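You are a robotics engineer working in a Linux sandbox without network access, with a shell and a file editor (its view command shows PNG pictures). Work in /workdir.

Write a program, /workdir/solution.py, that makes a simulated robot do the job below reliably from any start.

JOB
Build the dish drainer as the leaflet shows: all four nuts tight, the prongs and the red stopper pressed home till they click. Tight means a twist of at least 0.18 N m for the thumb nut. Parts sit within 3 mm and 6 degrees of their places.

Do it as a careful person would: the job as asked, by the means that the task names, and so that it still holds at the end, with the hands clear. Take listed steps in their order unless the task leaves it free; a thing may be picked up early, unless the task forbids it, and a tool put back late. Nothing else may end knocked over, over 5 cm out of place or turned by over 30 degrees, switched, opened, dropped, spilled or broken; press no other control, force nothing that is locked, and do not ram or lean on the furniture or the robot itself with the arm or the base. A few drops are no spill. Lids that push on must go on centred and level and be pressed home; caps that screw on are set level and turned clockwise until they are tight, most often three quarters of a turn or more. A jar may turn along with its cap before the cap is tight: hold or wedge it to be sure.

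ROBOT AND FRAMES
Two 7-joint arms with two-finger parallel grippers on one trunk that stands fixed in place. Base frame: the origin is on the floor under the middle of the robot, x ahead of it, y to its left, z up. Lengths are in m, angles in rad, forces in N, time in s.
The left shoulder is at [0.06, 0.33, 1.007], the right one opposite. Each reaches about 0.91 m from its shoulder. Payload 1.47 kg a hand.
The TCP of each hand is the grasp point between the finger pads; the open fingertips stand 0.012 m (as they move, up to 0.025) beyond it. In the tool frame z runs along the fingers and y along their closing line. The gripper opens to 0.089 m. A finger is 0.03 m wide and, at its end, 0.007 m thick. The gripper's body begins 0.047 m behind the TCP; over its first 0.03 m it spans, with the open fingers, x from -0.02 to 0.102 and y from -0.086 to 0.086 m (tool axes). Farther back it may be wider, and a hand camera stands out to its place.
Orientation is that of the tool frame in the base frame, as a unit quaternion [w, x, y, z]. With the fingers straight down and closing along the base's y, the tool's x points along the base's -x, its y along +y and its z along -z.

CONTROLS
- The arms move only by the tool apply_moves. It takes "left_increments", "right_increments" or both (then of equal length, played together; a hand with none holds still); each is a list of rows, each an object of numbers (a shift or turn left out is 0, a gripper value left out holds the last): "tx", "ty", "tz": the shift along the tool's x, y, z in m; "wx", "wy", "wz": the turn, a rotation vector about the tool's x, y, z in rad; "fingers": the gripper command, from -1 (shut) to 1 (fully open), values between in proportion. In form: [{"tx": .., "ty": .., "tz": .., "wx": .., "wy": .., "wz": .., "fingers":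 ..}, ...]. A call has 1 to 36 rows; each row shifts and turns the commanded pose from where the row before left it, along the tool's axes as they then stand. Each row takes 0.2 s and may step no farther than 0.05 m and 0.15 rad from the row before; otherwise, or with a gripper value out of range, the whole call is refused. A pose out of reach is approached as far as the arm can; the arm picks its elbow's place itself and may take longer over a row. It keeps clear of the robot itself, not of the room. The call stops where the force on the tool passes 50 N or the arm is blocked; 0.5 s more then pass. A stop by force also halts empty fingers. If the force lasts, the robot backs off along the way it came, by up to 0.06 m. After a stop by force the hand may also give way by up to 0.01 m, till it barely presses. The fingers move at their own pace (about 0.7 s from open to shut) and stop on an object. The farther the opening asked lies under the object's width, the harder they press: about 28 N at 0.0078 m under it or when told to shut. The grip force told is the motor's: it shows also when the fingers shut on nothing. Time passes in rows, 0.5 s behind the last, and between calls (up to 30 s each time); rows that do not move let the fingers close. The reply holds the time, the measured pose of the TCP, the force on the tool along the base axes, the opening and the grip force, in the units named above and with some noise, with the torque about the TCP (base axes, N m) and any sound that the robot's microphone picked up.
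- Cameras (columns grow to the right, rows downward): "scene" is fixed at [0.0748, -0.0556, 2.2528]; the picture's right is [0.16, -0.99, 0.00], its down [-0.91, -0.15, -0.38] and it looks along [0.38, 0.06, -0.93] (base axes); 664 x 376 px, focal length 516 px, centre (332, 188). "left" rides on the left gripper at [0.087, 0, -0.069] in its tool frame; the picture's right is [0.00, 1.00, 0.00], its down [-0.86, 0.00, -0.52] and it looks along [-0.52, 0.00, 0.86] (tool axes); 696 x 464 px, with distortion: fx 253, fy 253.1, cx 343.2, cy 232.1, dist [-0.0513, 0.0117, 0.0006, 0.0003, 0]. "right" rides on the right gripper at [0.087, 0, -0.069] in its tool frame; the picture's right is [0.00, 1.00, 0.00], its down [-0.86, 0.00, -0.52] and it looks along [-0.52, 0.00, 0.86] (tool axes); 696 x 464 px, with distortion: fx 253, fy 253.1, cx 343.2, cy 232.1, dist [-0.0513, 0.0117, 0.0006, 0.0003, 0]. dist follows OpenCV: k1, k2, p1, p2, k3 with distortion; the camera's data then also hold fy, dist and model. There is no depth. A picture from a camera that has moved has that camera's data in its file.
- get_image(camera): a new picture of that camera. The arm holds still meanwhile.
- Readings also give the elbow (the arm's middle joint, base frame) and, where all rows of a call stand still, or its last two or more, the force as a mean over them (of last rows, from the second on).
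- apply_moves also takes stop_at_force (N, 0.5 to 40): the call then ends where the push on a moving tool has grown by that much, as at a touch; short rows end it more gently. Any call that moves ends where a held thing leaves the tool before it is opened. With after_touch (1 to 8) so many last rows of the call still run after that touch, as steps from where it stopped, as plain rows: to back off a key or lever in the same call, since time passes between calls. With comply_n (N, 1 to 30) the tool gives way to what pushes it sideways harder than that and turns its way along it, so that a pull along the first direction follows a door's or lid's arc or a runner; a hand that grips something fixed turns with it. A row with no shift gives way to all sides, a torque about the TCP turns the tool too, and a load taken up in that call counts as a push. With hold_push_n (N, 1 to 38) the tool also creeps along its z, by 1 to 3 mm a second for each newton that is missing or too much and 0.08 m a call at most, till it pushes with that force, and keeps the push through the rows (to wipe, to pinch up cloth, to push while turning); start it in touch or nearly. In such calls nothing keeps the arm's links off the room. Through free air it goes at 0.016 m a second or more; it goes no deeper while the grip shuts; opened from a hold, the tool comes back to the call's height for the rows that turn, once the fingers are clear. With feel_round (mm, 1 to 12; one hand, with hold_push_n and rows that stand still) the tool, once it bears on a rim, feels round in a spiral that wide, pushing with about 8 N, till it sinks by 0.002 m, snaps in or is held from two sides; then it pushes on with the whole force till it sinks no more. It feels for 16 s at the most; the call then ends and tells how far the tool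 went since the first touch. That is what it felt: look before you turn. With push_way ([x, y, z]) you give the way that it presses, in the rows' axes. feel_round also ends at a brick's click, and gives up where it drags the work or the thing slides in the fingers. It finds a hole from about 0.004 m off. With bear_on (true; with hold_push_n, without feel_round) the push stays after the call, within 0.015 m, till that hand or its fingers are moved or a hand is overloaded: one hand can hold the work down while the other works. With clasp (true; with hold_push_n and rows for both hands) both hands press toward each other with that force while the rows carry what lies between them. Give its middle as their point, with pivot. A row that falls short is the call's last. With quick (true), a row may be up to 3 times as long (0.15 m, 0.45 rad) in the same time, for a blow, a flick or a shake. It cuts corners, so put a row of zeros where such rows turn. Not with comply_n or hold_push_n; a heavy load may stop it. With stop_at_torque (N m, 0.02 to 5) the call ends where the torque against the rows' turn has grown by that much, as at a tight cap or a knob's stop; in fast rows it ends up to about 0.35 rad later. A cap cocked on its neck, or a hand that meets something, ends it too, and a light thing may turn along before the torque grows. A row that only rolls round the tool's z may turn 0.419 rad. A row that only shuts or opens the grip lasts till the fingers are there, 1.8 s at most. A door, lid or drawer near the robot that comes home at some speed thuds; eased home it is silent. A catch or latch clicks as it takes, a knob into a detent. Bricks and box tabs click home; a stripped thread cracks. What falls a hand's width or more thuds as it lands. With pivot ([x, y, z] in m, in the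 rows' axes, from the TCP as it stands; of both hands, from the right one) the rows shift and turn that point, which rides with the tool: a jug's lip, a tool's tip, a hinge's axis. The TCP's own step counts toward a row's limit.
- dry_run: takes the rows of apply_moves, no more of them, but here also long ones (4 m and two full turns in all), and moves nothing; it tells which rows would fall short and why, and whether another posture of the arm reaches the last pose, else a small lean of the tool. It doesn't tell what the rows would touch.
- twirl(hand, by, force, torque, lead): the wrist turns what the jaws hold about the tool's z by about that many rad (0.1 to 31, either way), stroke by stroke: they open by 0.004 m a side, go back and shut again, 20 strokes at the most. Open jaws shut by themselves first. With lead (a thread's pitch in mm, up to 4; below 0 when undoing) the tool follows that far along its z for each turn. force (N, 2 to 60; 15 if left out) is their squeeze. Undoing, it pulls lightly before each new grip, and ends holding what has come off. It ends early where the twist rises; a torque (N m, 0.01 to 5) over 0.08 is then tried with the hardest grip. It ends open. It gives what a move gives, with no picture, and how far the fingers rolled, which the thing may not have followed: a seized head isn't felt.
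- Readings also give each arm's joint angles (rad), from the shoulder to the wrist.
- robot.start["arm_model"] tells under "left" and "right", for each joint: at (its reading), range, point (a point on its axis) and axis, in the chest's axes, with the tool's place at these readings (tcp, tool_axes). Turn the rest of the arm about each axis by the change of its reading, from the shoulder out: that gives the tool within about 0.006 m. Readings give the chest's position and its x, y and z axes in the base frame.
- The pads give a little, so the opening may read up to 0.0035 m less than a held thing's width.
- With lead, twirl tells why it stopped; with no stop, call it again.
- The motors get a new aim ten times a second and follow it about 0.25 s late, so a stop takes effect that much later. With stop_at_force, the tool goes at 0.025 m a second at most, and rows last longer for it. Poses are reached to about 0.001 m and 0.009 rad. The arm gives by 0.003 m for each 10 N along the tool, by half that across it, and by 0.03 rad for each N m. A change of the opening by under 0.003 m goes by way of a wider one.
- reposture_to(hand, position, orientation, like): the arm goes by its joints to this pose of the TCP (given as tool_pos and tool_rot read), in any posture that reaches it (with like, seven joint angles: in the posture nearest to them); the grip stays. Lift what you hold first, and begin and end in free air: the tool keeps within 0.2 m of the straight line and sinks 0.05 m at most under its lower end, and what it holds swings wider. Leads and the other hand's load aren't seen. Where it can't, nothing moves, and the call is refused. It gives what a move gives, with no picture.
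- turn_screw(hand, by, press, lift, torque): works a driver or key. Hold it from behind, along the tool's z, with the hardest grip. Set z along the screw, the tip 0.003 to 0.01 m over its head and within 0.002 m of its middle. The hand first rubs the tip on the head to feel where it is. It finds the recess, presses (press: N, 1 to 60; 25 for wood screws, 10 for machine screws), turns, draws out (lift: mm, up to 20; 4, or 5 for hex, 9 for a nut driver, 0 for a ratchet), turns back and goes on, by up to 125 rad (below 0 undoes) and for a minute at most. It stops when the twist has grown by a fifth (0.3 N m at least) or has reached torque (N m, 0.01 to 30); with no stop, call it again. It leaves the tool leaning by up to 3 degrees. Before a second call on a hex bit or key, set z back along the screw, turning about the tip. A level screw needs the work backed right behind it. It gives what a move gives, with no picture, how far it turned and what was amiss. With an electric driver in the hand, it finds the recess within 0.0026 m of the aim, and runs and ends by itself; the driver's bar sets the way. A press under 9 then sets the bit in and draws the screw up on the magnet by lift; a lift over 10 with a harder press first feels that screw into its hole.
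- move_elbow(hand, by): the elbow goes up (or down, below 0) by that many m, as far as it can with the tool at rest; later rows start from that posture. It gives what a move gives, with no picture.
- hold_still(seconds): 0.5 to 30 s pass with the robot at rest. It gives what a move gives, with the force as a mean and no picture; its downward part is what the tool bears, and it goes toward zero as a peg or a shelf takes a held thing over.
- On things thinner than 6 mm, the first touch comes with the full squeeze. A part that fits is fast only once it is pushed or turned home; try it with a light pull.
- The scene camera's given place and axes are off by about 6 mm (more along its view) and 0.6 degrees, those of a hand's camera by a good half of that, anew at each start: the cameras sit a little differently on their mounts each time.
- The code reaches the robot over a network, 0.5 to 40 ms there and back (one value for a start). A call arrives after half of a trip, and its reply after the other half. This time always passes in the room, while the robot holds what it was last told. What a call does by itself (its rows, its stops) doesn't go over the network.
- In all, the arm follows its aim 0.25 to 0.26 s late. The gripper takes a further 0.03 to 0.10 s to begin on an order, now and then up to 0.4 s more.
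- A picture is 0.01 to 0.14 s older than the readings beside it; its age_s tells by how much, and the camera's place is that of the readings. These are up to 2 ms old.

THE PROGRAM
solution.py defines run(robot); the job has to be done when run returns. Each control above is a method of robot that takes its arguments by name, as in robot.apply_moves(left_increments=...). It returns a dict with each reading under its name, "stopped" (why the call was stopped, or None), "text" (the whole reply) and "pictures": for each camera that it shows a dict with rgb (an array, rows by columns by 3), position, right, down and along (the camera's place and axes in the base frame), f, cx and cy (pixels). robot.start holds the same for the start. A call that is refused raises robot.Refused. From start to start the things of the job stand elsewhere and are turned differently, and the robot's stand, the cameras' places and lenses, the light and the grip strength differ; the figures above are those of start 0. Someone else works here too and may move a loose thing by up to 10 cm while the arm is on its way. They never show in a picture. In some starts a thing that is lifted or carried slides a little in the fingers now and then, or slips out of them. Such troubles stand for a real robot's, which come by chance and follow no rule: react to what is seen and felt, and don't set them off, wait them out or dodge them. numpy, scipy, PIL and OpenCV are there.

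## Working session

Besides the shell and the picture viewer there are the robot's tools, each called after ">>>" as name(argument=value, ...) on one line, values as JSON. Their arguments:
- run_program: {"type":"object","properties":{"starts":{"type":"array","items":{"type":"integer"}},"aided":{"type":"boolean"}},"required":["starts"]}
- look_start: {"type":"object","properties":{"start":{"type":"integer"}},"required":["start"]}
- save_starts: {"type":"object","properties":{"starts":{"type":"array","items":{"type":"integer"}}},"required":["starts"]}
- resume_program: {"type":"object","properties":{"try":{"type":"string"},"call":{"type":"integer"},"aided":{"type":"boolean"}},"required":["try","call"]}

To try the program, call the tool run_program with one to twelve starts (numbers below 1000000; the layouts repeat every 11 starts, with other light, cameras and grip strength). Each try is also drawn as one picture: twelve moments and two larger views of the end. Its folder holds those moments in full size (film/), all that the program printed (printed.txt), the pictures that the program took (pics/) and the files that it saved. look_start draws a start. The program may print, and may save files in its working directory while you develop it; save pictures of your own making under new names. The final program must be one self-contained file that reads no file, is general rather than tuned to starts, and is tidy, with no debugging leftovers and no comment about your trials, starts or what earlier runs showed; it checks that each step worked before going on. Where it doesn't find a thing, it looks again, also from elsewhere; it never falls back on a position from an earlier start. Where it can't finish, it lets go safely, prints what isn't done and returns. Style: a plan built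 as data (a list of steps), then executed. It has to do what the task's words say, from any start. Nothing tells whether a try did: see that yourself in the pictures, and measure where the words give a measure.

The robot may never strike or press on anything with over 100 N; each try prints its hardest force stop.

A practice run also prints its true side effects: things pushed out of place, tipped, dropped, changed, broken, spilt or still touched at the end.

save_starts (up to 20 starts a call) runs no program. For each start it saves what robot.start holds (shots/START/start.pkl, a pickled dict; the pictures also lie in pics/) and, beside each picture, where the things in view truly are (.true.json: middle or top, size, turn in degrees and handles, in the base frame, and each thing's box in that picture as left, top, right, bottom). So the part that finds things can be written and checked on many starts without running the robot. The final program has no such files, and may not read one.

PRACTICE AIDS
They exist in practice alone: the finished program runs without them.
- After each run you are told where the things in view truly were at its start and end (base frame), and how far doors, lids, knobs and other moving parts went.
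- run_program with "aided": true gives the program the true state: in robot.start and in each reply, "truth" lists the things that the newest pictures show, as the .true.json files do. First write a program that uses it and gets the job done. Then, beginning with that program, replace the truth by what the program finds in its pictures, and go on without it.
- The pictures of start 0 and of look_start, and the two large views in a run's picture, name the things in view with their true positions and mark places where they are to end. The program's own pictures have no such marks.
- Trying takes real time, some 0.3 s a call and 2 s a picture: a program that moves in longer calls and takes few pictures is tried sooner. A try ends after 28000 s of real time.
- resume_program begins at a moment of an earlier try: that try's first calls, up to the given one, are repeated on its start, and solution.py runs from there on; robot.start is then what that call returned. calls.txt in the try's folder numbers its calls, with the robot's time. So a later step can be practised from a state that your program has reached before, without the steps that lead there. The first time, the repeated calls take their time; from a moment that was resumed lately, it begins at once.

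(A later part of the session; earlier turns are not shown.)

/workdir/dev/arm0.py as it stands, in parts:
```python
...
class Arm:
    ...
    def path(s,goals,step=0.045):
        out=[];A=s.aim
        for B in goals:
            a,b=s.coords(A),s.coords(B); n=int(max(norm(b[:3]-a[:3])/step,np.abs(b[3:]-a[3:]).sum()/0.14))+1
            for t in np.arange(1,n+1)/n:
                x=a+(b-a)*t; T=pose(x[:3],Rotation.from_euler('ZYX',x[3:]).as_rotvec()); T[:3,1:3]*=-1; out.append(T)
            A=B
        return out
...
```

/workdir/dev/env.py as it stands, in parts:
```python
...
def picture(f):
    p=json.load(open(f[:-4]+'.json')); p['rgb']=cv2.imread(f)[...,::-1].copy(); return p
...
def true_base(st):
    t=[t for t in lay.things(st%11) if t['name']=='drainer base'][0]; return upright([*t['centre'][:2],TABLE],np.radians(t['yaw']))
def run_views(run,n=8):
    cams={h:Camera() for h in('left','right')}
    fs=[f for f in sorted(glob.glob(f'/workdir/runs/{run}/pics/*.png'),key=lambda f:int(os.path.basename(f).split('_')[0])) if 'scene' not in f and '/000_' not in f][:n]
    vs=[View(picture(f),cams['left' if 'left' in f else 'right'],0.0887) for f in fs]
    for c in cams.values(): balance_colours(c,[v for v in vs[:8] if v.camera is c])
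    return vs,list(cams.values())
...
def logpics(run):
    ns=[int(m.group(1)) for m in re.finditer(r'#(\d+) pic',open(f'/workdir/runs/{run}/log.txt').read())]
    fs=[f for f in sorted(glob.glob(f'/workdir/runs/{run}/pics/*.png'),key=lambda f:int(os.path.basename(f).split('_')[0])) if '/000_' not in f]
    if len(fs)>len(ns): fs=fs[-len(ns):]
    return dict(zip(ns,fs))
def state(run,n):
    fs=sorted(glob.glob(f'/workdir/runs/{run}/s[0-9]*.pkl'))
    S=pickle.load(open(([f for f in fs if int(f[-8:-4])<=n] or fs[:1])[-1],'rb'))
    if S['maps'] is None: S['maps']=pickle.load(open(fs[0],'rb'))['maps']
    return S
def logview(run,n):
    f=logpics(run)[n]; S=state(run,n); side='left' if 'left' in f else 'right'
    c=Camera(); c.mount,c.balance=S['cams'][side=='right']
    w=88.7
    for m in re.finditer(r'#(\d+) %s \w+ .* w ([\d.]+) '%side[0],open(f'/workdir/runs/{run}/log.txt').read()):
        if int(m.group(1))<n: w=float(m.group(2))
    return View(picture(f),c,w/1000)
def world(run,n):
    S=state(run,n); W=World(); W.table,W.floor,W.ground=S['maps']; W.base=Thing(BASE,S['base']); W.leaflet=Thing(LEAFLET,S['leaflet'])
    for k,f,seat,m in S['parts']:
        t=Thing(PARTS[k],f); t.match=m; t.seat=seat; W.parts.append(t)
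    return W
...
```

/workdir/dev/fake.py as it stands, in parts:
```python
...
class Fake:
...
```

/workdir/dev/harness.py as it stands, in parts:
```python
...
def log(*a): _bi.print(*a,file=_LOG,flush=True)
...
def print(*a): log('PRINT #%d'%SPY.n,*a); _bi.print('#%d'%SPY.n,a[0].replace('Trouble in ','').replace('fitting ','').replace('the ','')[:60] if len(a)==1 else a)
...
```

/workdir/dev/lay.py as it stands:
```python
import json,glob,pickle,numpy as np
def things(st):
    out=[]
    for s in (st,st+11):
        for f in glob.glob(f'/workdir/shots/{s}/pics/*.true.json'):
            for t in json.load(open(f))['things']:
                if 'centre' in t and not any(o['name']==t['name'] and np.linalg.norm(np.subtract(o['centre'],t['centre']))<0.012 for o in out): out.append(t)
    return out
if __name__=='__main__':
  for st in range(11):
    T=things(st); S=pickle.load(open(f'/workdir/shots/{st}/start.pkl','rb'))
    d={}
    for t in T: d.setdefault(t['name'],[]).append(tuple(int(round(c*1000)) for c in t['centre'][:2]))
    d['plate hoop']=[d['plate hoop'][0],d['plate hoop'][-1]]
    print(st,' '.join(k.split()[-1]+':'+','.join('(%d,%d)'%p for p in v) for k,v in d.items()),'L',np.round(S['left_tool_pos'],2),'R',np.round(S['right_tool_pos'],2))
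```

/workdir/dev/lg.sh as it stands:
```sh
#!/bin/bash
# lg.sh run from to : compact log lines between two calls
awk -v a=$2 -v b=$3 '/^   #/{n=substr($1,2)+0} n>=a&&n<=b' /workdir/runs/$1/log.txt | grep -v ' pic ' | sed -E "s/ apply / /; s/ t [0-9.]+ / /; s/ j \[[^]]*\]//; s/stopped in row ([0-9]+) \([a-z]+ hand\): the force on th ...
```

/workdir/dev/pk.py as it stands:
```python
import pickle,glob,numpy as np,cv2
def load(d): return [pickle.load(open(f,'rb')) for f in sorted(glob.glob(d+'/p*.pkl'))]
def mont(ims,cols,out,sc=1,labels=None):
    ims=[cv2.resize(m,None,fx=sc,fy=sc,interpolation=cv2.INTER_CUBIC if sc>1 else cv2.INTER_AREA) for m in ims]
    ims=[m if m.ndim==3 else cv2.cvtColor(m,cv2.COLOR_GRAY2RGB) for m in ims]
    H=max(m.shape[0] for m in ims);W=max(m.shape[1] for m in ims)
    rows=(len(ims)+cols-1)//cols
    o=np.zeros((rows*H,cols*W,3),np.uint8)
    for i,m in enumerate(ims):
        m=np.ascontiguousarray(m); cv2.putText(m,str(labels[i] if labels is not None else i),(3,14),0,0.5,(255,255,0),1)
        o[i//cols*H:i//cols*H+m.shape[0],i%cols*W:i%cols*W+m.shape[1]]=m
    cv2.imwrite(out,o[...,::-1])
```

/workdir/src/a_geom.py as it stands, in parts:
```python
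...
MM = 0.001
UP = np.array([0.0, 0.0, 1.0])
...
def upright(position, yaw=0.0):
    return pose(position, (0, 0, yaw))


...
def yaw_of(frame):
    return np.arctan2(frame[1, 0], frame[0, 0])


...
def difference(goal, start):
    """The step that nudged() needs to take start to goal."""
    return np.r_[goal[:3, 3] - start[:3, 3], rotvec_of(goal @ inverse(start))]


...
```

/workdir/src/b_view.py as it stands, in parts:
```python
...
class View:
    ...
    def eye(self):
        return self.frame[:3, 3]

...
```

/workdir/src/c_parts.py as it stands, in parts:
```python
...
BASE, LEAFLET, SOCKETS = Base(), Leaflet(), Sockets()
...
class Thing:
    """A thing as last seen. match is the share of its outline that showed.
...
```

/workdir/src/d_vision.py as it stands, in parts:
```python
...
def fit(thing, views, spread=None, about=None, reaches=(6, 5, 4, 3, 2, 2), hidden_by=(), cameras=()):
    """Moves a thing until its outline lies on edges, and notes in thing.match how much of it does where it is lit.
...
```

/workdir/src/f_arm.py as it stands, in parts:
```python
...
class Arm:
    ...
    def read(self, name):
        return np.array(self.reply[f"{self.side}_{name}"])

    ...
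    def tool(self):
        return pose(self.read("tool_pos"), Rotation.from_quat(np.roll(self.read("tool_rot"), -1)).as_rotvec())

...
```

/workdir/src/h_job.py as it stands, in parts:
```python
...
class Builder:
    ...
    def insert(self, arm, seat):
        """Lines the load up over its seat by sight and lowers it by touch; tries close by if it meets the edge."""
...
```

```bash
cd /workdir; cat > tmp/c.py <<'E'
import sys; sys.path.insert(0,'dev')
from env import *
for run in sorted(glob.glob('runs/01[789]_*'),key=lambda r:(int(r[-3:])%11,r)):
    run=run[5:]; st=int(run[-3:]); W=world(run,0); T=true_base(st)
    p=picture(list(logpics(run).values())[0]); q=picture(list(logpics(run).values())[5])
    print(st%11,run,(difference(W.base.frame,T)*1000)[[0,1,5]],p['f'],q['f'],[(difference(c[0],np.eye(4))*1000).round(0) for c in state(run,0)['cams']])
E
python tmp/c.py
```

```text
0 017_start154 [ 0.65  0.16 -1.32] 253.0 253.0 [array([ 3.,  3.,  6., -0.,  1.,  0.]), array([ 1., -3.,  1., -4., -1.,  6.])]
0 017_start165 [-0.02  0.67 -0.14] 253.0 253.0 [array([-3., -2.,  1.,  5., -1.,  2.]), array([-1., -2., -3.,  1.,  7., -9.])]
0 018_start176 [ 0.45 -0.42 -2.13] 253.0 253.0 [array([ 3., -0., -0.,  3., -9.,  7.]), array([-0.,  3., -2.,  2., -1., -5.])]
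0 018_start187 [ 0.15  0.56 -1.53] 253.0 253.0 [array([ 3., -2.,  1., -1., -1., -5.]), array([-0., -0.,  4.,  1., -4.,  1.])]
0 019_start198 [ 0.63  0.14 -2.11] 253.0 253.0 [array([ 2.,  1.,  4.,  1., -6.,  6.]), array([-0.,  0., 13.,  2., -2., -0.])]
1 017_start155 [-0.18  0.48  1.5 ] 253.0 253.0 [array([-3., -2., -1., -1.,  0.,  1.]), array([ 1.,  0., -2.,  1.,  1.,  2.])]
1 018_start177 [ 0.17 -0.81  0.91] 253.0 253.0 [array([ 4.,  4., -3.,  4.,  0., -2.]), array([ 0.,  0., 11.,  1.,  4., -4.])]
1 019_start188 [-0.18 -0.58  0.77] 253.0 253.0 [array([-4.,  3.,  2.,  6.,  2.,  2.]), array([-1.,  3., -5., -4.,  5.,  3.])]
2 017_start156 [-0.32 -0.43  0.94] 253.0 253.0 [array([-2.,  1., -7., -1.,  2., -1.]), array([-1.,  1., -0., -1., -1.,  1.])]
2 018_start178 [-0.55 -0.04  1.67] 253.0 253.0 [array([  2.,  -3.,   1., -11.,   4.,   2.]), array([-1., -3., -6.,  6., -3., -1.])]
2 019_start189 [-1.08 -0.34  0.42] 253.0 253.0 [array([ 3.,  2., -1., -2., -2.,  1.]), array([-1.,  3., -5.,  6., -0.,  2.])]
3 017_start157 [0.16 0.28 2.05] 253.0 253.0 [array([ 1.,  0., -2., -6., -6.,  6.]), array([-7.,  3.,  1.,  7.,  5., -2.])]
3 018_start179 [0.09 0.51 1.09] 253.0 253.0 [array([ 3., -0., -5., -3.,  4.,  4.]), array([1., 1., 6., 2., 5., 7.])]
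3 019_start190 [-0.08  0.27  1.28] 253.0 253.0 [array([  2.,   0., -10.,   0.,  -1.,  -5.]), array([ 2.,  1., -4.,  1.,  4.,  0.])]
4 017_start158 [ 0.12  0.26 -3.52] 253.0 253.0 [array([-1., -2., -7., -6., -9.,  1.]), array([-1., -1.,  4., -2.,  1., -1.])]
4 018_start180 [-0.35  1.05 -2.24] 253.0 253.0 [array([ 4., -3., -9.,  4., -2., -5.]), array([ 1., -0.,  0., 11.,  1.,  3.])]
4 019_start191 [-0.22  1.13 -1.8 ] 253.0 253.0 [array([-0.,  1.,  3., -3.,  0.,  2.]), array([-1., -1.,  3.,  2.,  1., -0.])]
5 017_start159 [-0.78  0.45 -5.52] 253.0 253.0 [array([-1.,  1., -4.,  1., -3.,  3.]), array([-1.,  2., -2.,  3., -3., -1.])]
5 018_start181 [-0.07  0.07 -6.21] 253.0 253.0 [array([ 1.,  1.,  9., -5., -5., -2.]), array([-3.,  0.,  7., -0., -2.,  1.])]
5 019_start192 [-0.18 -0.04 -5.91] 253.0 253.0 [array([ 2.,  2., -0.,  3., -7.,  3.]), array([ 2.,  0., -2.,  1.,  6., -3.])]
6 017_start160 [ 0.34 -0.42 -7.93] 253.0 253.0 [array([-1.,  2.,  0.,  0.,  0.,  1.]), array([1., 1., 6., 1., 7., 2.])]
6 018_start182 [ 0.28 -0.26 -7.49] 253.0 253.0 [array([-0., -1., -2.,  2., -1.,  4.]), array([-2., -1., -1., -2., -0., -0.])]
6 019_start193 [-0.05 -0.18 -7.75] 253.0 253.0 [array([-1.,  3.,  1.,  4., -3.,  2.]), array([-1.,  1., -3., -2., 12.,  1.])]
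7 017_start161 [0.5  0.41 6.39] 253.0 253.0 [array([ 1.,  2., -1.,  1., -6., -3.]), array([-1., -0.,  1.,  2., -3.,  4.])]
7 018_start183 [0.08 1.01 6.69] 253.0 253.0 [array([-3.,  1., -5.,  3.,  3., -4.]), array([ 0., -1., -4.,  2.,  4.,  4.])]
7 019_start194 [0.3  0.34 4.47] 253.0 253.0 [array([1., 3., 8., 3., 4., 1.]), array([-2., -4.,  7.,  3.,  1.,  2.])]
8 017_start162 [0.17 0.62 0.3 ] 253.0 253.0 [array([ 2.,  1., -7.,  4., -3., -2.]), array([ 2.,  0.,  0., -4.,  2.,  4.])]
8 018_start184 [ 1.   -0.06 -0.04] 253.0 253.0 [array([ 3., -1.,  3., -1., -4., -3.]), array([-2., -1.,  2.,  2., -1.,  1.])]
8 019_start195 [-0.1   2.01  0.89] 253.0 253.0 [array([-3.,  4.,  1.,  6.,  6.,  0.]), array([-4.,  4., -7., -4., 12.,  7.])]
9 017_start163 [-0.31 -0.61  7.73] 253.0 253.0 [array([ 0., -3.,  4., -1.,  3., -4.]), array([-3.,  1., -8., -3., 10.,  5.])]
9 018_start185 [ 0.52 -0.5   6.92] 253.0 253.0 [array([-0.,  2.,  1.,  1., -8., -4.]), array([-1.,  0., -4., -4., -8.,  2.])]
9 019_start196 [0.45 0.35 8.14] 253.0 253.0 [array([-1., -2., -2., -2.,  0., -5.]), array([-3.,  1.,  1.,  1.,  4.,  9.])]
10 017_start164 [ 0.01  0.04 -1.14] 253.0 253.0 [array([-2.,  0.,  4., -9., -4., -7.]), array([-3.,  2.,  2., -2.,  2., 11.])]
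10 018_start186 [ 0.44 -0.46 -1.29] 253.0 253.0 [array([ 2., -3.,  1., -6., -5., -6.]), array([ 5.,  0., -1.,  3.,  0.,  6.])]
10 019_start197 [ 0.63 -0.42 -1.91] 253.0 253.0 [array([ 1., -0., -5., -7.,  1.,  0.]), array([-4.,  1., -1., -8., -3., -4.])]
```

```bash
cd /workdir; cat > tmp/c2.py <<'E'
import sys; sys.path.insert(0,'dev')
from env import *
import env
for run in sys.argv[1:]:
    st=int(run[-3:]); W=world(run,0); T=true_base(st); S=state(run,0)
    vs,cams=run_views(run,16)
    for c,(m,b) in zip(cams,S['cams']): c.mount=m
    txt=open(f'runs/{run}/log.txt').read(); ns=[int(m) for m in re.findall(r'#(\d+) pic \w+\n  fit check_load rail',txt)][:2]
    def show(tag):
        v=logview(run,ns[1]); v.camera=cams[0]; rail=Thing(RAIL,upright(v.tool[:3,3]-0.027*UP,yaw_of(v.tool)))
        b=fit(Thing(BASE,W.base.frame),[v],np.array([2*MM,2*MM,2*MM,.01,.01,.02]),None,(6,5,4,3,2,2),[rail])
        print(run,tag,'m%.2f'%W.base.match,(difference(W.base.frame,T)*1000)[[0,1,2,5]],[(difference(c.mount,np.eye(4))*1000).round(1) for c in cams],'close',difference(b.frame,W.base.frame)[:3]*1000)
    show('old')
    fit(W.base,vs,reaches=(3,2,2,2,2,2),cameras=cams); show('more')
    print(['%.2f'%fit(Thing(BASE,W.base.frame),[v],BASE.spread*0.001,reaches=(2,)).match for v in vs])
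    env.MOUNT_SPREAD*=3; fit(W.base,vs,reaches=(3,2,2,2,2,2),cameras=cams); show('loose'); env.MOUNT_SPREAD/=3
    fit(W.base,vs,np.array([4,4,4,0,0,50])*MM,reaches=(3,2,2,2,2,2),cameras=cams); show('zfree')
E
python tmp/c2.py 019_start195 019_start194 019_start192 019_start189
```

```text
019_start195 old m0.00 [-0.1   2.01  0.    0.89] [array([-3.2,  4.5,  1.3,  6.2,  5.6,  0.3]), array([-3.8,  3.9, -6.6, -4.4, 11.6,  6.5])] close [1.03 0.36 1.71]
019_start195 more m0.89 [-0.11  2.    0.    0.94] [array([-3.1,  4.5,  1.3,  6.1,  5.6,  0.3]), array([-3.8,  4. , -6.6, -4.4, 11.6,  6.5])] close [1.03 0.36 1.71]
['0.86', '0.79', '0.85', '0.97', '0.90', '0.62', '0.90', '0.97', '0.66', '0.97', '0.96', '0.91', '0.85', '0.97', '0.96', '0.83']
019_start195 loose m0.89 [-0.11  2.    0.    0.92] [array([-3.2,  4.5,  1.3,  6.2,  5.6,  0.3]), array([-3.8,  3.9, -6.6, -4.5, 11.7,  6.6])] close [1.04 0.37 1.72]
019_start195 zfree m0.89 [-0.11  2.    0.43  0.91] [array([-3.2,  4.6,  0.9,  6.3,  5.6,  0.3]), array([-3.8,  4.1, -7. , -4.4, 11.6,  6.6])] close [1.05 0.23 1.67]
019_start194 old m0.00 [0.3  0.34 0.   4.47] [array([0.7, 3.1, 8.4, 3.2, 4. , 0.6]), array([-2.4, -4. ,  7.5,  2.7,  0.8,  2.1])] close [ 0.19  1.21 -0.22]
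019_start194 more m0.93 [0.3  0.34 0.   4.46] [array([0.7, 3.1, 8.3, 3.2, 4. , 0.5]), array([-2.4, -4. ,  7.5,  2.7,  0.8,  2.1])] close [ 0.19  1.2  -0.22]
['0.90', '0.84', '0.93', '0.93', '0.93', '0.89', '0.95', '0.92', '0.93', '0.97', '0.95', '0.95', '0.85', '0.97', '0.93', '0.94']
019_start194 loose m0.93 [0.3  0.35 0.   4.46] [array([0.6, 3.1, 8.4, 3.2, 4. , 0.6]), array([-2.4, -4. ,  7.5,  2.6,  0.8,  2.1])] close [ 0.2   1.2  -0.22]
019_start194 zfree m0.93 [ 0.33  0.33 -0.77  4.45] [array([0.7, 2.8, 9. , 2.7, 3.9, 0.6]), array([-2.4, -4.2,  8.2,  2.5,  0.9,  2.1])] close [ 0.17  1.33 -0.21]
019_start192 old m0.00 [-0.18 -0.04  0.   -5.91] [array([ 2.3,  1.9, -0.3,  3.2, -6.8,  2.7]), array([ 2.5,  0. , -1.8,  0.7,  5.6, -3. ])] close [-0.23  1.09  0.08]
019_start192 more m0.90 [-0.17 -0.04  0.   -5.9 ] [array([ 2.3,  1.9, -0.3,  3.2, -6.8,  2.7]), array([ 2.6, -0. , -1.8,  0.7,  5.5, -3. ])] close [-0.25  1.08  0.08]
['0.94', '0.88', '0.96', '1.00', '0.82', '0.70', '0.79', '0.95', '0.79', '0.92', '0.91', '0.79', '0.92', '0.99', '0.96', '0.97']
019_start192 loose m0.90 [-0.17 -0.04  0.   -5.9 ] [array([ 2.3,  1.9, -0.3,  3.2, -6.8,  2.7]), array([ 2.6, -0. , -1.8,  0.7,  5.5, -3. ])] close [-0.25  1.09  0.08]
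019_start192 zfree m0.90 [-0.17 -0.04  0.05 -5.89] [array([ 2.3,  1.9, -0.3,  3.2, -6.8,  2.6]), array([ 2.6,  0. , -1.8,  0.7,  5.4, -3. ])] close [-0.25  1.07  0.08]
019_start189 old m0.00 [-1.08 -0.34  0.    0.42] [array([ 3.4,  1.7, -0.9, -2.3, -1.7,  1.4]), array([-1.3,  2.8, -4.5,  6. , -0.4,  2. ])] close [0.2  0.4  0.06]
019_start189 more m0.95 [-1.08 -0.32  0.    0.43] [array([ 3.4,  1.7, -0.9, -2.3, -1.7,  1.4]), array([-1.3,  2.8, -4.5,  6. , -0.4,  1.9])] close [0.2  0.37 0.07]
['0.95', '0.85', '0.95', '0.95', '0.95', '0.85', '0.95', '0.98', '0.97', '0.95', '0.99', '0.99', '0.82', '0.98', '0.93', '0.97']
019_start189 loose m0.95 [-1.08 -0.32  0.    0.43] [array([ 3.4,  1.7, -0.9, -2.3, -1.7,  1.4]), array([-1.3,  2.9, -4.5,  6.1, -0.4,  1.9])] close [0.2  0.37 0.07]
019_start189 zfree m0.95 [-1.08 -0.32  0.02  0.42] [array([ 3.4,  1.7, -0.9, -2.3, -1.7,  1.4]), array([-1.3,  2.8, -4.5,  6. , -0.4,  2. ])] close [0.2  0.37 0.07]
```

```bash
cd /workdir; dev/lg.sh 019_start195 200 330 150 | grep -E "check_base|STOP|PRINT|seated|spot|SEEN|^>" | cut -c1-110 | uniq | head -60;  dev/lg.sh 019_start195 430 520 150 | grep -E "check_base|STOP|PRINT|spot|SEEN" | cut -c1-150 | head -24
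```

```text
> insert
 fit check_base base m0.70 [ 1. -1.3 0. 0. 0. -0.2] [592.3 53.6 740. ]
 fit check_base base m0.61 [-0.3 1.7 0. 0. 0. 7.9] [592. 55.3 740. ]
 #217 l 20 [672.7 94.1 819.4] F [0.4, 1.1, 1.4] Tz 0.03 w 22.0 28.0 {force': 4} STOP r4 
 fit check_base base m0.60 [-0.7 -0.2 0. 0. 0. -6.8] [591.2 55.2 740. ]
 #224 l 21 [672.6 93.1 819.2] F [0.1, 0.1, 1.1] Tz 0.01 w 22.0 28.1 {force': 4} STOP r4 
 fit check_base base m0.61 [-0.1 -0.2 0. 0. 0. -1.6] [591.2 55. 740. ]
 #231 l 20 [672.7 93.3 819.4] F [-0.5, -0.2, 0.4] Tz 0.0 w 22.0 28.5 {force': 4} STOP r4 
 fit check_base base m0.60 [ 0.1 -0.4 0. 0. 0. 0.4] [591.3 54.6 740. ]
 #238 l 20 [673.4 94.3 819.2] F [0.0, 0.3, -0.4] Tz 0.03 w 22.0 27.5 {force': 4} STOP r4 
 fit check_base base m0.60 [-0.3 0.1 0. 0. 0. -0.6] [591. 54.8 740. ]
 #245 l 20 [672. 93.8 819.3] F [-0.6, -0.5, 1.0] Tz -0.01 w 22.0 27.8 {force': 4} STOP r4 
 fit check_base base m0.60 [-0.1 0.6 0. 0. 0. -0. ] [590.9 55.4 740. ]
 #252 l 21 [670.3 92.8 819.3] F [0.3, 0.0, -1.3] Tz 0.02 w 22.0 27.8 {force': 4} STOP r5 
 fit check_base base m0.60 [ 0.3 -0.6 0. 0. 0. 0.7] [591.2 54.8 740. ]
 #259 l 20 [671.1 91. 819.2] F [0.1, -0.2, 0.9] Tz 0.02 w 22.0 27.9 {force': 4} STOP r4 
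 fit check_base base m0.60 [-0.2 -0.2 0. 0. 0. 0.2] [591. 54.6 740. ]
 #266 l 20 [672.8 90.9 811.3] F [2.7, -0.5, -0.9] Tz -0.2 w 22.0 28.2 {force': 4} STOP r8 
> look_around
 fit check_base base m0.66 [ 1.2 -0.8 0. 0. 0. 0.1] [592.2 53.8 740. ]
 seated rail False m0.06 [0. 0. 0. 0. 0. 0.]
> look_around
 fit check_base base m0.95 [-0.3 -1.5 0. 0. 0. 2. ] [591.9 52.3 740. ]
 seated rail False m0.20 [0. 0. 0. 0. 0. 0.]
 fit check_base base m0.96 [ 1. -0.1 0. 0. 0. -4.7] [593. 52.2 740. ]
 seated rail False m0.33 [0. 0. 0. 0. 0. 0.]
 fit check_base base m0.98 [-0.5 -0. 0. 0. 0. 0.9] [592.5 52.2 740. ]
 seated rail False m0.12 [0. 0. 0. 0. 0. 0.]
 fit check_base base m0.88 [-0.6 0.9 0. 0. 0. 2.2] [591.9 53. 740. ]
 seated rail False m0.23 [0. 0. 0. 0. 0. 0.]
> look_around
 fit check_base base m0.88 [0.6 1.2 0. 0. 0. 2.8] [592.5 54.2 740. ]
 seated rail False m0.11 [0. 0. 0. 0. 0. 0.]
 fit check_base base m0.89 [-0. -1.3 0. 0. 0. -1.7] [592.5 52.9 740. ]
 seated rail False m0.09 [0. 0. 0. 0. 0. 0.]
 fit check_base base m0.82 [ 0.3 -0.3 0. 0. 0. -4.6] [592.7 52.6 740. ]
 seated rail False m0.01 [0. 0. 0. 0. 0. 0.]
 fit check_base base m0.73 [ 0.4 -0.8 0. 0. 0. 1.5] [593.1 51.9 740. ]
 seated rail False m0.02 [0. 0. 0. 0. 0. 0.]
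PRINT #296 Trouble in fitting rail 1 of 2: a rail isn't in its place
> recover
> look_around
 seated rail False m0.16 [0. 0. 0. 0. 0. 0.]
 seated rail False m0.27 [0. 0. 0. 0. 0. 0.]
 seated rail False m0.09 [0. 0. 0. 0. 0. 0.]
 seated rail False m0.14 [0. 0. 0. 0. 0. 0.]
 seated rail False m0.23 [0. 0. 0. 0. 0. 0.]
 seated rail False m0.08 [0. 0. 0. 0. 0. 0.]
 seated rail False m0.01 [0. 0. 0. 0. 0. 0.]
 seated rail False m0.10 [0. 0. 0. 0. 0. 0.]
 seated rail False m0.16 [0. 0. 0. 0. 0. 0.]
 seated rail False m0.15 [0. 0. 0. 0. 0. 0.]
 seated rail False m0.13 [0. 0. 0. 0. 0. 0.]
 seated rail False m0.10 [0. 0. 0. 0. 0. 0.]
 seated rail False m0.05 [0. 0. 0. 0. 0. 0.]
 spot rail [543.9 301.9 744. ] T0 s0.64 m0.89
 SEEN [('rail', [0.673, 0.089, 0.788], 6), ('hoop', [0.62, -0.166, 0.791], 5), ('hoop', [0.62, -0.318, 0.791],
> pick_up ('rail', 'left', array([543.9, 301.9, 744. ]), 'cost 1.1 lean 0.00')
 fit check_base base m0.61 [-0.2 0.4 0. 0. 0. -0.1] [589.6 56.8 740. ]
 #436 l 23 [667.6 86.6 822.1] F [-0.6, 0.6, 1.0] Tz 0.0 w 21.7 27.7 {force': 4} STOP r3 
 fit check_base base m0.54 [-0.3 0.2 0. 0. 0. -0.4] [589.3 57. 740. ]
 #443 l 21 [668.4 110.1 801.7] F [-0.1, -0.2, 1.4] Tz -0.01 w 21.7 28.2 {force': 4} STOP r11 
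 fit check_base base m0.63 [ 1.5 -1.7 0. 0. 0. -1. ] [590.8 55.3 740. ]
 fit check_base base m0.98 [ 1.6 -2.5 0. 0. 0. -0.1] [592.5 52.8 740. ]
 fit check_base base m0.96 [ 0.4 -0. 0. 0. 0. -4.3] [592.9 52.7 740. ]
 fit check_base base m0.98 [-0.7 0.1 0. 0. 0. 3.8] [592.1 52.8 740. ]
 fit check_base base m0.98 [ 0.4 -0.3 0. 0. 0. -0.1] [592.6 52.6 740. ]
 fit check_base base m0.88 [-0.4 2.2 0. 0. 0. 2. ] [592.2 54.8 740. ]
 fit check_base base m0.91 [ 0.4 -1.3 0. 0. 0. 0. ] [592.6 53.4 740. ]
 fit check_base base m0.78 [ 0.1 0.1 0. 0. 0. -6.3] [592.7 53.6 740. ]
 fit check_base base m0.78 [ 0.8 -0.8 0. 0. 0. 0.3] [593.5 52.7 740. ]
PRINT #474 Trouble in fitting rail 1 of 2: a rail isn't in its place
 spot rail
 SEEN [('rail', [0.675, 0.117, 0.781], 12), ('hoop', [0.62, -0.166, 0.791], 5), ('hoop', [0.62, -0.318, 0.791], 5), ('hoop', [0.62, -0.356, 0.791], 5)
```

```bash
cd /workdir; grep -h -B4 "PRINT.*nut slid" runs/019*/log.txt | grep -E "inhand|check_load" ; grep -B3 "PRINT #662" runs/019_start194/log.txt | cut -c1-330;  grep -B1 -E "PRINT #(678|694)" runs/019_start194/log.txt | grep -v PRINT| cut -c1-230; grep -E "^> (pick_up|set_down)" runs/019_start194/log.txt | tail -12 | head -7; dev/lg.sh 019_start188 166 174 150; dev/lg.sh 019_start191 795 850 130 | grep -v check_base | head -50
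```

```text
  fit check_load nut m0.96 [-1.8 -0.2 -0.8  0.1 -0.9  0. ] [590.8 166.  866.4]
  inhand nut err(tool) [-0.7  0.2  0.4] tilt 0 est 0.1
  fit check_load nut m0.94 [-1.8 -0.2 -1.1 -0.2  0.3 -0. ] [559.6 108.9 866.7]
  inhand nut err(tool) [ 0.7  0.6 -0.3] tilt 7 est 0.0
  fit check_load nut m0.67 [-2.  -0.5 -0.7  0.2 -1.6  0. ] [559.4 108.1 864.9]
  inhand nut err(tool) [1.2 0.7 0.6] tilt 1 est 0.4
  fit check_load nut m0.82 [ 2.1  0.2 -0.5 -0.2  3.8 -0. ] [467.5  -7.  867.2]
  inhand nut err(tool) [-1.   0.1  0.8] tilt 2 est 0.3
   #660 pic right
   #661 r apply 3 t 976.0 [ 266.2 -254.8  921.1] F [0.3, -0.7, -0.5] Tz -0.01 w 89.0 0.0 j [ 0.6 -0.2 -0.2 -0.9]   
   #662 r apply 7 t 977.5 [ 257.  -257.9  943.4] F [-0.1, -0.2, 0.1] Tz 0.02 w 89.0 0.0 j [ 0.7 -0.3 -0.3 -1.2]  STOP stopped in row 5 (right hand): the arm was blocked (forearm on something outside); the commanded pose is now t {'the right forearm leant on something, up to 90 N': '', 'hardest press of base, trunk or arm so far'
PRINT #662 Trouble in fitting stopper 1 of 1: the right arm fell short: stopped in row 5 (right hand): the arm was blocked (forearm on something outside); the commanded pose is now the measured one
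   #678 r apply 7 t 999.6 [ 257.4 -259.5  953.9] F [1.2, 0.2, -0.2] Tz -0.02 w 89.0 0.0 j [ 0.7 -0.3 -0.2 -1.3]  STOP stopped in row 6 (right hand): the arm was blocked (forearm on something outside); the commanded pose is now t {
--
   #694 r apply 7 t 1022.7 [ 257.1 -263.7  964.7] F [-0.3, -0.6, 0.3] Tz 0.03 w 89.0 0.0 j [ 0.5 -0.2 -0.1 -1.5]  STOP stopped in row 7 (right hand): the arm was blocked (forearm on something outside); the commanded pose is now t 
> pick_up ('hoop', 'right', array([ 469.7, -284. ,  747. ]), 'cost 0.4 lean 0.00')
> pick_up ('hoop', 'right', array([ 469.7, -246.1,  747. ]), 'cost 0.4 lean 0.00')
> pick_up ('hoop', 'right', array([ 469.7, -207.5,  747. ]), 'cost 0.4 lean 0.00')
> pick_up ('hoop', 'right', array([ 469.8, -169.1,  747. ]), 'cost 0.1 lean 0.00')
> pick_up ('pink cup', 'right', array([ 351.7, -268.6,  744. ]), 'cost 0.0 lean 0.00')
> set_down
> pick_up ('stopper', 'right', array([ 227.4, -234.7,  740. ]), 'cost 7.6 lean -0.45')
 #166 l 7 [580.9 118.3 890.6] F [0.5, 0.1, 0.4] Tz -0.02 w 46.4 0.1 
 #167 l 7 [568.7 268.4 891.3] F [0.4, -0.7, 0.4] Tz 0.0 w 46.4 0.1 
 fit sighted nut m0.98 [ 0.4 -0.2 0. 0. 0. 0.7] [574.6 268.5 744. ]
 #169 l 10 [570.2 268. 795. ] F [0.2, 0.2, -0.7] Tz 0.04 w 46.4 0.1 {force': 8} 
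 fit sighted nut m0.89 [-0.1 0.2 0. 0. 0. -0.7] [574.5 268.7 744. ]
 #171 l 1 [570.2 268.9 789. ] F [0.5, -0.9, -1.5] Tz 0.01 w 46.4 0.0 
 #172 l 4 [570.8 269. 773.8] F [-0.8, -0.6, 0.6] Tz 0.0 w 46.4 0.0 {force': 5} 
 #173 l 1 [570.8 269. 773.8] F [0.7, -0.2, 0.2] Tz -0.01 w 27.7 28.2 
 #174 l 1 [570.8 269. 773.8] F [-0.8, 0.4, 0.0] Tz -0.01 w 46.3 0.0 
PRINT #174 Trouble in fitting nut 1 of 4: the fingers missed the nut
> recover
 #795 r 1 [ 534.3 -103.9 787.8] F [-0.1, 1.0, 0.8] Tz 0.01 w 24.0 28.1 
 #796 r 9 [ 534.8 -104. 780.5] F [3.4, 1.7, 0.3] Tz 0.02 w 24.0 27.3 {force': 4} STOP r7 
 #797 r 7 [ 534.9 -104. 780.4] F [-0.1, 0.2, 1.6] Tz 0.0 w 24.0 27.7 {force': 12} STOP r5 
 #798 r 6 [ 534.8 -104. 780.6] F [1.4, 0.7, -0.9] Tz 0.01 w 24.0 27.4 {force': 3.5} STOP r2 
 #799 r 6 [ 534.7 -104.1 780.6] F [0.7, 0.6, -0.3] Tz 0.01 w 24.0 28.2 {force': 3.5} STOP r2 
 #800 r 6 [ 533.9 -104.4 796. ] F [0.1, -0.9, 0.4] Tz 0.01 w 24.0 28.0 {force': 3.5} 
 #801 r 5 [ 534. -104.5 795.9] F [-0.2, -0.2, -0.7] Tz 0.01 w 24.0 28.0 
 fit check_load stopper m0.99 [ 0.3 0. 0. 0. -0.6 0. ] [ 535.8 -103.5 766.7]
 #803 r 1 [ 534.6 -104.3 794.2] F [0.2, 0.7, 0.8] Tz 0.0 w 24.0 28.1 
 #804 r 1 [ 534.6 -105.8 789.4] F [-0.6, 1.3, 0.2] Tz -0.03 w 24.0 27.8 
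 #805 r 1 [ 534.3 -104.2 788.3] F [0.7, -0.5, -0.6] Tz -0.01 w 24.0 27.7 
 #806 r 10 [ 535.1 -104.2 780.5] F [-0.5, 0.9, 2.0] Tz -0.01 w 24.0 27.6 {force': 4} STOP r8 
 #807 r 7 [ 534.7 -104.2 780. ] F [-0.7, 0.4, 2.2] Tz 0.01 w 24.0 28.1 {force': 12} STOP r7 
 #808 r 6 [ 534.8 -104.5 780.7] F [1.1, 1.7, 0.2] Tz -0.03 w 24.0 28.2 {force': 3.5} STOP r2 
 #809 r 6 [ 534.6 -104.5 783. ] F [1.4, 0.9, -1.5] Tz 0.04 w 24.0 28.2 {force': 3.5} STOP r3 
 #810 r 5 [ 534.4 -104.6 783.5] F [1.8, 1.5, -0.7] Tz 0.03 w 24.0 28.3 {force': 3.5} STOP r2 
PRINT #810 Trouble in fitting stopper 1 of 1: the stopper wouldn't go into its place
> recover
 #811 r 7 [ 534.8 -105.5 803.9] F [-0.2, -0.7, 0.4] Tz 0.04 w 24.0 27.7 {force': 3.5} 
 #812 r 5 [ 534.8 -105.5 803.6] F [0.9, 0.4, -0.1] Tz 0.02 w 24.0 27.5 
> set_down
 #813 r 4 [ 537.1 -105. 895.2] F [0.0, 0.5, -0.4] Tz -0.01 w 24.0 27.6 
 #814 r 7 [ 591.9 -285.2 894.5] F [0.1, 0.4, -0.3] Tz -0.01 w 24.0 27.9 
 #815 r 7 [ 644.7 -461.1 896.3] F [0.6, 0.0, -0.3] Tz 0.01 w 24.0 28.0 
 #816 r 9 [ 646.4 -461.7 805.4] F [0.8, 0.3, -0.4] Tz 0.01 w 24.0 27.9 {force': 8} 
 #817 r 1 [ 644. -461.3 798.7] F [-0.4, -0.1, -1.3] Tz 0.02 w 24.0 28.0 
 #818 r 1 [ 645.1 -461.9 797.3] F [0.2, 0.6, 0.3] Tz -0.02 w 24.0 28.0 
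 #819 r 1 [ 645.2 -461.7 793.4] F [0.3, 0.8, -0.8] Tz 0.0 w 24.0 27.9 
 #820 r 14 [ 645. -462.4 770.6] F [-0.3, 0.4, 0.4] Tz 0.0 w 24.0 28.0 {force': 4} STOP r10 
 #821 r 1 [ 645. -461.9 770.3] F [-0.5, -0.1, -0.5] Tz 0.03 w 34.6 0.1 
 #822 r 4 [ 645.6 -461.3 890.7] F [0.3, -1.2, 0.9] Tz 0.01 w 34.6 0.1 
 SEEN [('hoop', [0.648, 0.05, 0.807], 8), ('hoop', [0.648, 0.08, 0.807], 8), ('hoop', [0.647, 0.14, 0.807], 8), ('hoop', [0.647, 0
 truth []
> look_around
 #823 r 4 [ 617.3 -454.3 902.5] F [-0.3, -0.4, 0.2] Tz 0.01 w 88.7 0.0 
 #824 r 7 [ 560.3 -438. 924. ] F [0.1, -0.2, -0.5] Tz 0.02 w 88.7 0.0 
 #825 r repos 0 [ 560.4 -438.1 924.3] F [-0.8, 0.2, -1.0] Tz -0.02 w 88.7 0.1 {'position': [0.5603, -0.438, 0.924], 'orientation':
 #827 r 2 [ 562.4 -437.5 923.6] F [-0.3, 0.4, 0.3] Tz 0.03 w 88.7 0.1 
 #828 r 7 [ 578.8 -438.5 917.6] F [-0.5, -0.2, 0.3] Tz 0.0 w 88.7 0.1 
 #829 r 7 [ 594.5 -438.1 912.4] F [-0.4, 0.1, -0.5] Tz 0.01 w 88.7 0.2 
 #831 r 2 [ 598.7 -439.4 911. ] F [-0.3, 0.2, -0.3] Tz 0.02 w 88.7 0.0 
 #832 r 7 [ 626.6 -449.7 903.1] F [-0.5, 0.3, 0.6] Tz 0.01 w 88.7 0.0 
 #833 r 7 [ 654.1 -458.8 896.9] F [-0.4, -0.3, 0.5] Tz -0.01 w 88.7 0.0 
 #835 r 2 [ 652. -457.1 898.3] F [0.1, -0.4, 0.4] Tz 0.02 w 88.7 0.1 
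 #836 r 7 [ 641.9 -445.1 906.1] F [0.0, 0.6, -0.2] Tz 0.0 w 88.7 0.1 
 #837 r repos 0 [ 642.1 -445.1 906.2] F [0.0, -0.7, 0.4] Tz -0.02 w 88.7 0.1 {'position': [0.6419, -0.4451, 0.9061], 'orientation'
 #838 r 7 [ 631.6 -431.2 911.9] F [-0.1, -0.1, -0.9] Tz -0.02 w 88.7 0.1 
 #840 r 3 [ 623.3 -436.8 925.9] F [-0.7, -0.6, 0.0] Tz 0.0 w 88.7 0.1 
 #841 r 7 [ 600. -453.5 966.5] F [-0.1, -0.6, 0.2] Tz 0.03 w 88.7 0.0 
 fit sighted green cup m0.72 [0.1 0.3 0. 0. 0. 0.4] [ 550.4 -319.2 744. ]
```

```bash
cd /workdir; grep -h "leant on" runs/01[3-9]*/log.txt | sed -E 's/ F \[.*j \[/ j [/; s/STOP.*\{/{/' | cut -c1-260; grep -l "leant on" runs/*/log.txt; cat > tmp/g.py <<'E'
import sys; sys.path.insert(0,'/workdir/dev')
from fake import *
R=Fake(7); M=R.start['arm_model']['right']; print(np.array(M['point']),np.array(M['axis']),M['at'])
P=logpics('019_start194'); print([n for n in P if 645<n<720])
# rail seen in scene cameras of layout 7 and 9
for s,uv in ((7,[(607,257),(606,300),(642,266)]),(9,[(454,11),(600,45),(466,3)])):
    p=pickle.load(open(f'shots/{s}/start.pkl','rb'))['pictures']['scene']
    for u,v in uv:
        d=np.array(p['along'])+(u-p['cx'])/p['f']*np.array(p['right'])+(v-p['cy'])/p['f']*np.array(p['down'])
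        print(s,(u,v),*[(p['position']+d*(y-p['position'][1])/d[1]).round(3) for y in (-0.66,-0.63,-0.58,-0.55)])
E
python tmp/g.py; grep -E "^66[0-9]" runs/019_start194/calls.txt | cut -c1-200 | head -4
```

```text
   #28 r apply 14 t 54.8 [ 371.8 -291.5 1051.1] j [ 1.  -0.6 -0.5  0.5]  {'the right forearm leant on something, up to 62 N': '', 'hardest press of base, trunk or arm so far': '51 N'}
   #29 l apply 5 t 56.3 [ 329.5  360.9 1067.7] j [-0.2  0.   0.  -0.4]   {'the right forearm leant on something, up to 9 N': '', 'hardest press of base, trunk or arm so far': '51 N'}
   #30 r apply 5 t 57.4 [ 367.2 -299.5 1072.4] j [ 1.  -0.6 -0.4  0.5]  {'the right forearm leant on something, up to 34 N': '', 'hardest press of base, trunk or arm so far': '51 N'}
   #31 l apply 5 t 58.9 [ 331.2  362.3 1067.6] j [-0.1  0.   0.  -0.4]   {'the right forearm leant on something, up to 9 N': '', 'hardest press of base, trunk or arm so far': '51 N'}
   #32 r apply 4 t 59.9 [ 364.4 -299.7 1068.8] j [ 1.  -0.6 -0.5  0.4]  {'the right forearm leant on something, up to 47 N': '', 'hardest press of base, trunk or arm so far': '51 N'}
   #33 l apply 5 t 61.4 [ 329.1  361.6 1065.3] j [-0.1  0.   0.  -0.4]   {'the right forearm leant on something, up to 8 N': '', 'hardest press of base, trunk or arm so far': '51 N'}
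   #34 r apply 4 t 62.4 [ 362.3 -301.3 1069.3] j [ 1.  -0.6 -0.5  0.4]  {'the right forearm leant on something, up to 43 N': '', 'hardest press of base, trunk or arm so far': '51 N'}
   #50 r apply 14 t 96.8 [ 360.5 -256.6 1042.7] j [ 1.1 -0.6 -0.5  0.6]  {'the right forearm leant on something, up to 125 N': '', 'hardest press of base, trunk or arm so far': '73 N'}
   #51 l apply 5 t 98.3 [ 326.3  358.8 1072.2] j [-0.2  0.1  0.1 -0.5]   {'the right forearm leant on something, up to 47 N': '', 'hardest press of base, trunk or arm so far': '73 N'}
   #52 r apply 5 t 99.4 [ 355.3 -267.4 1071.5] j [ 1.1 -0.5 -0.5  0.6]  {'the right forearm leant on something, up to 82 N': '', 'hardest press of base, trunk or arm so far': '73 N'}
   #53 l apply 5 t 101.7 [ 326.4  359.2 1073.2] j [-0.2  0.1  0.1 -0.5]   {'the right forearm leant on something, up to 46 N': '', 'hardest press of base, trunk or arm so far': '73 N'}
   #54 r apply 5 t 102.7 [ 354.1 -269.7 1068.3] j [ 1.1 -0.5 -0.5  0.6]  {'the right forearm leant on something, up to 77 N': '', 'hardest press of base, trunk or arm so far': '73 N'}
   #70 r apply 14 t 134.6 [ 345.  -324.4 1059.5] j [ 0.8 -0.5 -0.4  0.2]  {'the right forearm leant on something, up to 39 N': ''}
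   #71 l apply 5 t 136.1 [ 328.6  360.7 1068.4] j [-0.6  0.3  0.2 -0.7]   {'the right forearm leant on something, up to 15 N': ''}
   #72 r apply 4 t 137.3 [ 338.1 -326.3 1070.5] j [ 0.8 -0.5 -0.4  0.2]  {'the right forearm leant on something, up to 59 N': ''}
   #1007 r apply 7 t 1537.3 [ 263.6 -404.5  886.2] j [ 0.6 -0.3 -1.  -1.7]  {'the right forearm leant on something, up to 702 N': '', 'hardest press of base, trunk or arm so far': '699 N'}
   #1008 r apply 2 t 1538.2 [ 264.9 -408.1  899. ] j [ 0.6 -0.3 -1.  -1.7]  {'the right forearm leant on something, up to 34 N': '', 'hardest press of base, trunk or arm so far': '699 N'}
   #1009 r apply 5 t 1539.1 [ 264.5 -407.2  898.6] j [ 0.6 -0.3 -0.9 -1.7]  {'the right forearm leant on something, up to 51 N': '', 'hardest press of base, trunk or arm so far': '699 N'}
   #1010 r apply 5 t 1540.0 [ 262.9 -407.8  896.7] j [ 0.6 -0.3 -0.9 -1.7]  {'the right forearm leant on something, up to 50 N': '', 'hardest press of base, trunk or arm so far': '699 N'}
   #1011 r apply 5 t 1540.8 [ 262.  -407.9  895.3] j [ 0.6 -0.3 -0.9 -1.6]  {'the right forearm leant on something, up to 52 N': '', 'hardest press of base, trunk or arm so far': '699 N'}
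   #1012 r apply 5 t 1541.7 [ 261.5 -408.1  895.3] j [ 0.6 -0.3 -0.9 -1.6]  {'the right forearm leant on something, up to 34 N': '', 'hardest press of base, trunk or arm so far': '699 N'}
   #1013 r apply 5 t 1543.4 [ 262.2 -408.8  894.6] j [ 0.5 -0.3 -0.9 -1.6]  {'the right forearm leant on something, up to 45 N': '', 'hardest press of base, trunk or arm so far': '699 N'}
   #1166 r apply 7 t 1788.9 [ 595.6 -333.7  892. ] j [-1.3  1.5  0.9 -1.5]  {'the right forearm leant on something, up to 55 N': '', 'hardest press of base, trunk or arm so far': '699 N'}
   #1167 r apply 7 t 1790.8 [ 596.7 -334.4  913.1] j [-1.4  1.5  1.  -1.5] {'stop_at_force': 3.5}  {'the right forearm leant on something, up to 17 N': '', 'hardest press of base, trunk or arm so far': '699 N'}
   #1168 r apply 7 t 1792.0 [ 597.5 -336.4  912.2] j [-1.5  1.6  0.9 -1.5]  {'the right forearm leant on something, up to 108 N': '', 'hardest press of base, trunk or arm so far': '699 N'}
   #1169 r apply 30 t 1793.4 [ 599.7 -339.   915. ] j [-1.5  1.6  0.8 -1.5] {'stop_at_force': 4} {'the right forearm leant on something, up to 84 N': '', 'hardest press of base, trunk or arm so far': '699 N'}
   #662 r apply 7 t 977.5 [ 257.  -257.9  943.4] j [ 0.7 -0.3 -0.3 -1.2]  {'the right forearm leant on something, up to 90 N': '', 'hardest press of base, trunk or arm so far': '34 N'}
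   #663 r apply 5 t 979.0 [ 264.7 -264.4  941.1] j [ 0.6 -0.2 -0.2 -0.8]   {'the right forearm leant on something, up to 48 N': '', 'hardest press of base, trunk or arm so far': '34 N'}
   #678 r apply 7 t 999.6 [ 257.4 -259.5  953.9] j [ 0.7 -0.3 -0.2 -1.3]  {'the right forearm leant on something, up to 91 N': '', 'hardest press of base, trunk or arm so far': '40 N'}
   #679 r apply 5 t 1001.2 [ 266.  -266.1  950.2] j [ 0.5 -0.2 -0.1 -1. ]   {'the right forearm leant on something, up to 58 N': '', 'hardest press of base, trunk or arm so far': '40 N'}
   #694 r apply 7 t 1022.7 [ 257.1 -263.7  964.7] j [ 0.5 -0.2 -0.1 -1.5]  {'the right forearm leant on something, up to 94 N': '', 'hardest press of base, trunk or arm so far': '49 N'}
runs/014_start130/log.txt
runs/014_start134/log.txt
runs/014_start140/log.txt
runs/017_start163/log.txt
runs/019_start194/log.txt
[[ 0.06 -0.33  0.  ]
 [ 0.06 -0.33  0.  ]
 [ 0.02 -0.36  0.29]
 [ 0.06 -0.33  0.3 ]
 [ 0.33 -0.11  0.33]
 [ 0.33 -0.11  0.33]
 [ 0.39 -0.06  0.23]] [[ 0.    0.    1.  ]
 [-0.58  0.81  0.  ]
 [-0.15 -0.11  0.98]
 [-0.63  0.78 -0.01]
 [ 0.77  0.62 -0.14]
 [-0.63  0.78 -0.  ]
 [-0.   -0.   -1.  ]] [0.62238, -0.18919, 0.0576, 1.90066, 0.01082, 1.42995, -2.46458]
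[648, 652, 656, 660, 668, 672, 676, 684, 688, 692, 700, 704, 708, 711, 715, 717]
7 (607, 257) [ 0.36 -0.66  0.94] [ 0.34 -0.63  1.  ] [ 0.31 -0.58  1.1 ] [ 0.29 -0.55  1.16]
7 (606, 300) [ 0.25 -0.66  0.92] [ 0.24 -0.63  0.98] [ 0.21 -0.58  1.08] [ 0.2  -0.55  1.14]
7 (642, 266) [ 0.3  -0.66  1.09] [ 0.28 -0.63  1.14] [ 0.26 -0.58  1.23] [ 0.24 -0.55  1.28]
9 (454, 11) [ 0.59 -0.66  1.1 ] [ 0.58 -0.63  1.11] [ 0.56 -0.58  1.14] [ 0.55 -0.55  1.15]
9 (600, 45) [ 0.11 -0.66  1.11] [ 0.11 -0.63  1.12] [ 0.1  -0.58  1.15] [ 0.1  -0.55  1.16]
9 (466, 3) [ 0.56 -0.66  1.14] [ 0.55 -0.63  1.15] [ 0.53 -0.58  1.17] [ 0.52 -0.55  1.19]
660 974.8 s get_image
661 976.0 s apply_moves
662 977.5 s apply_moves
663 979.0 s apply_moves
```

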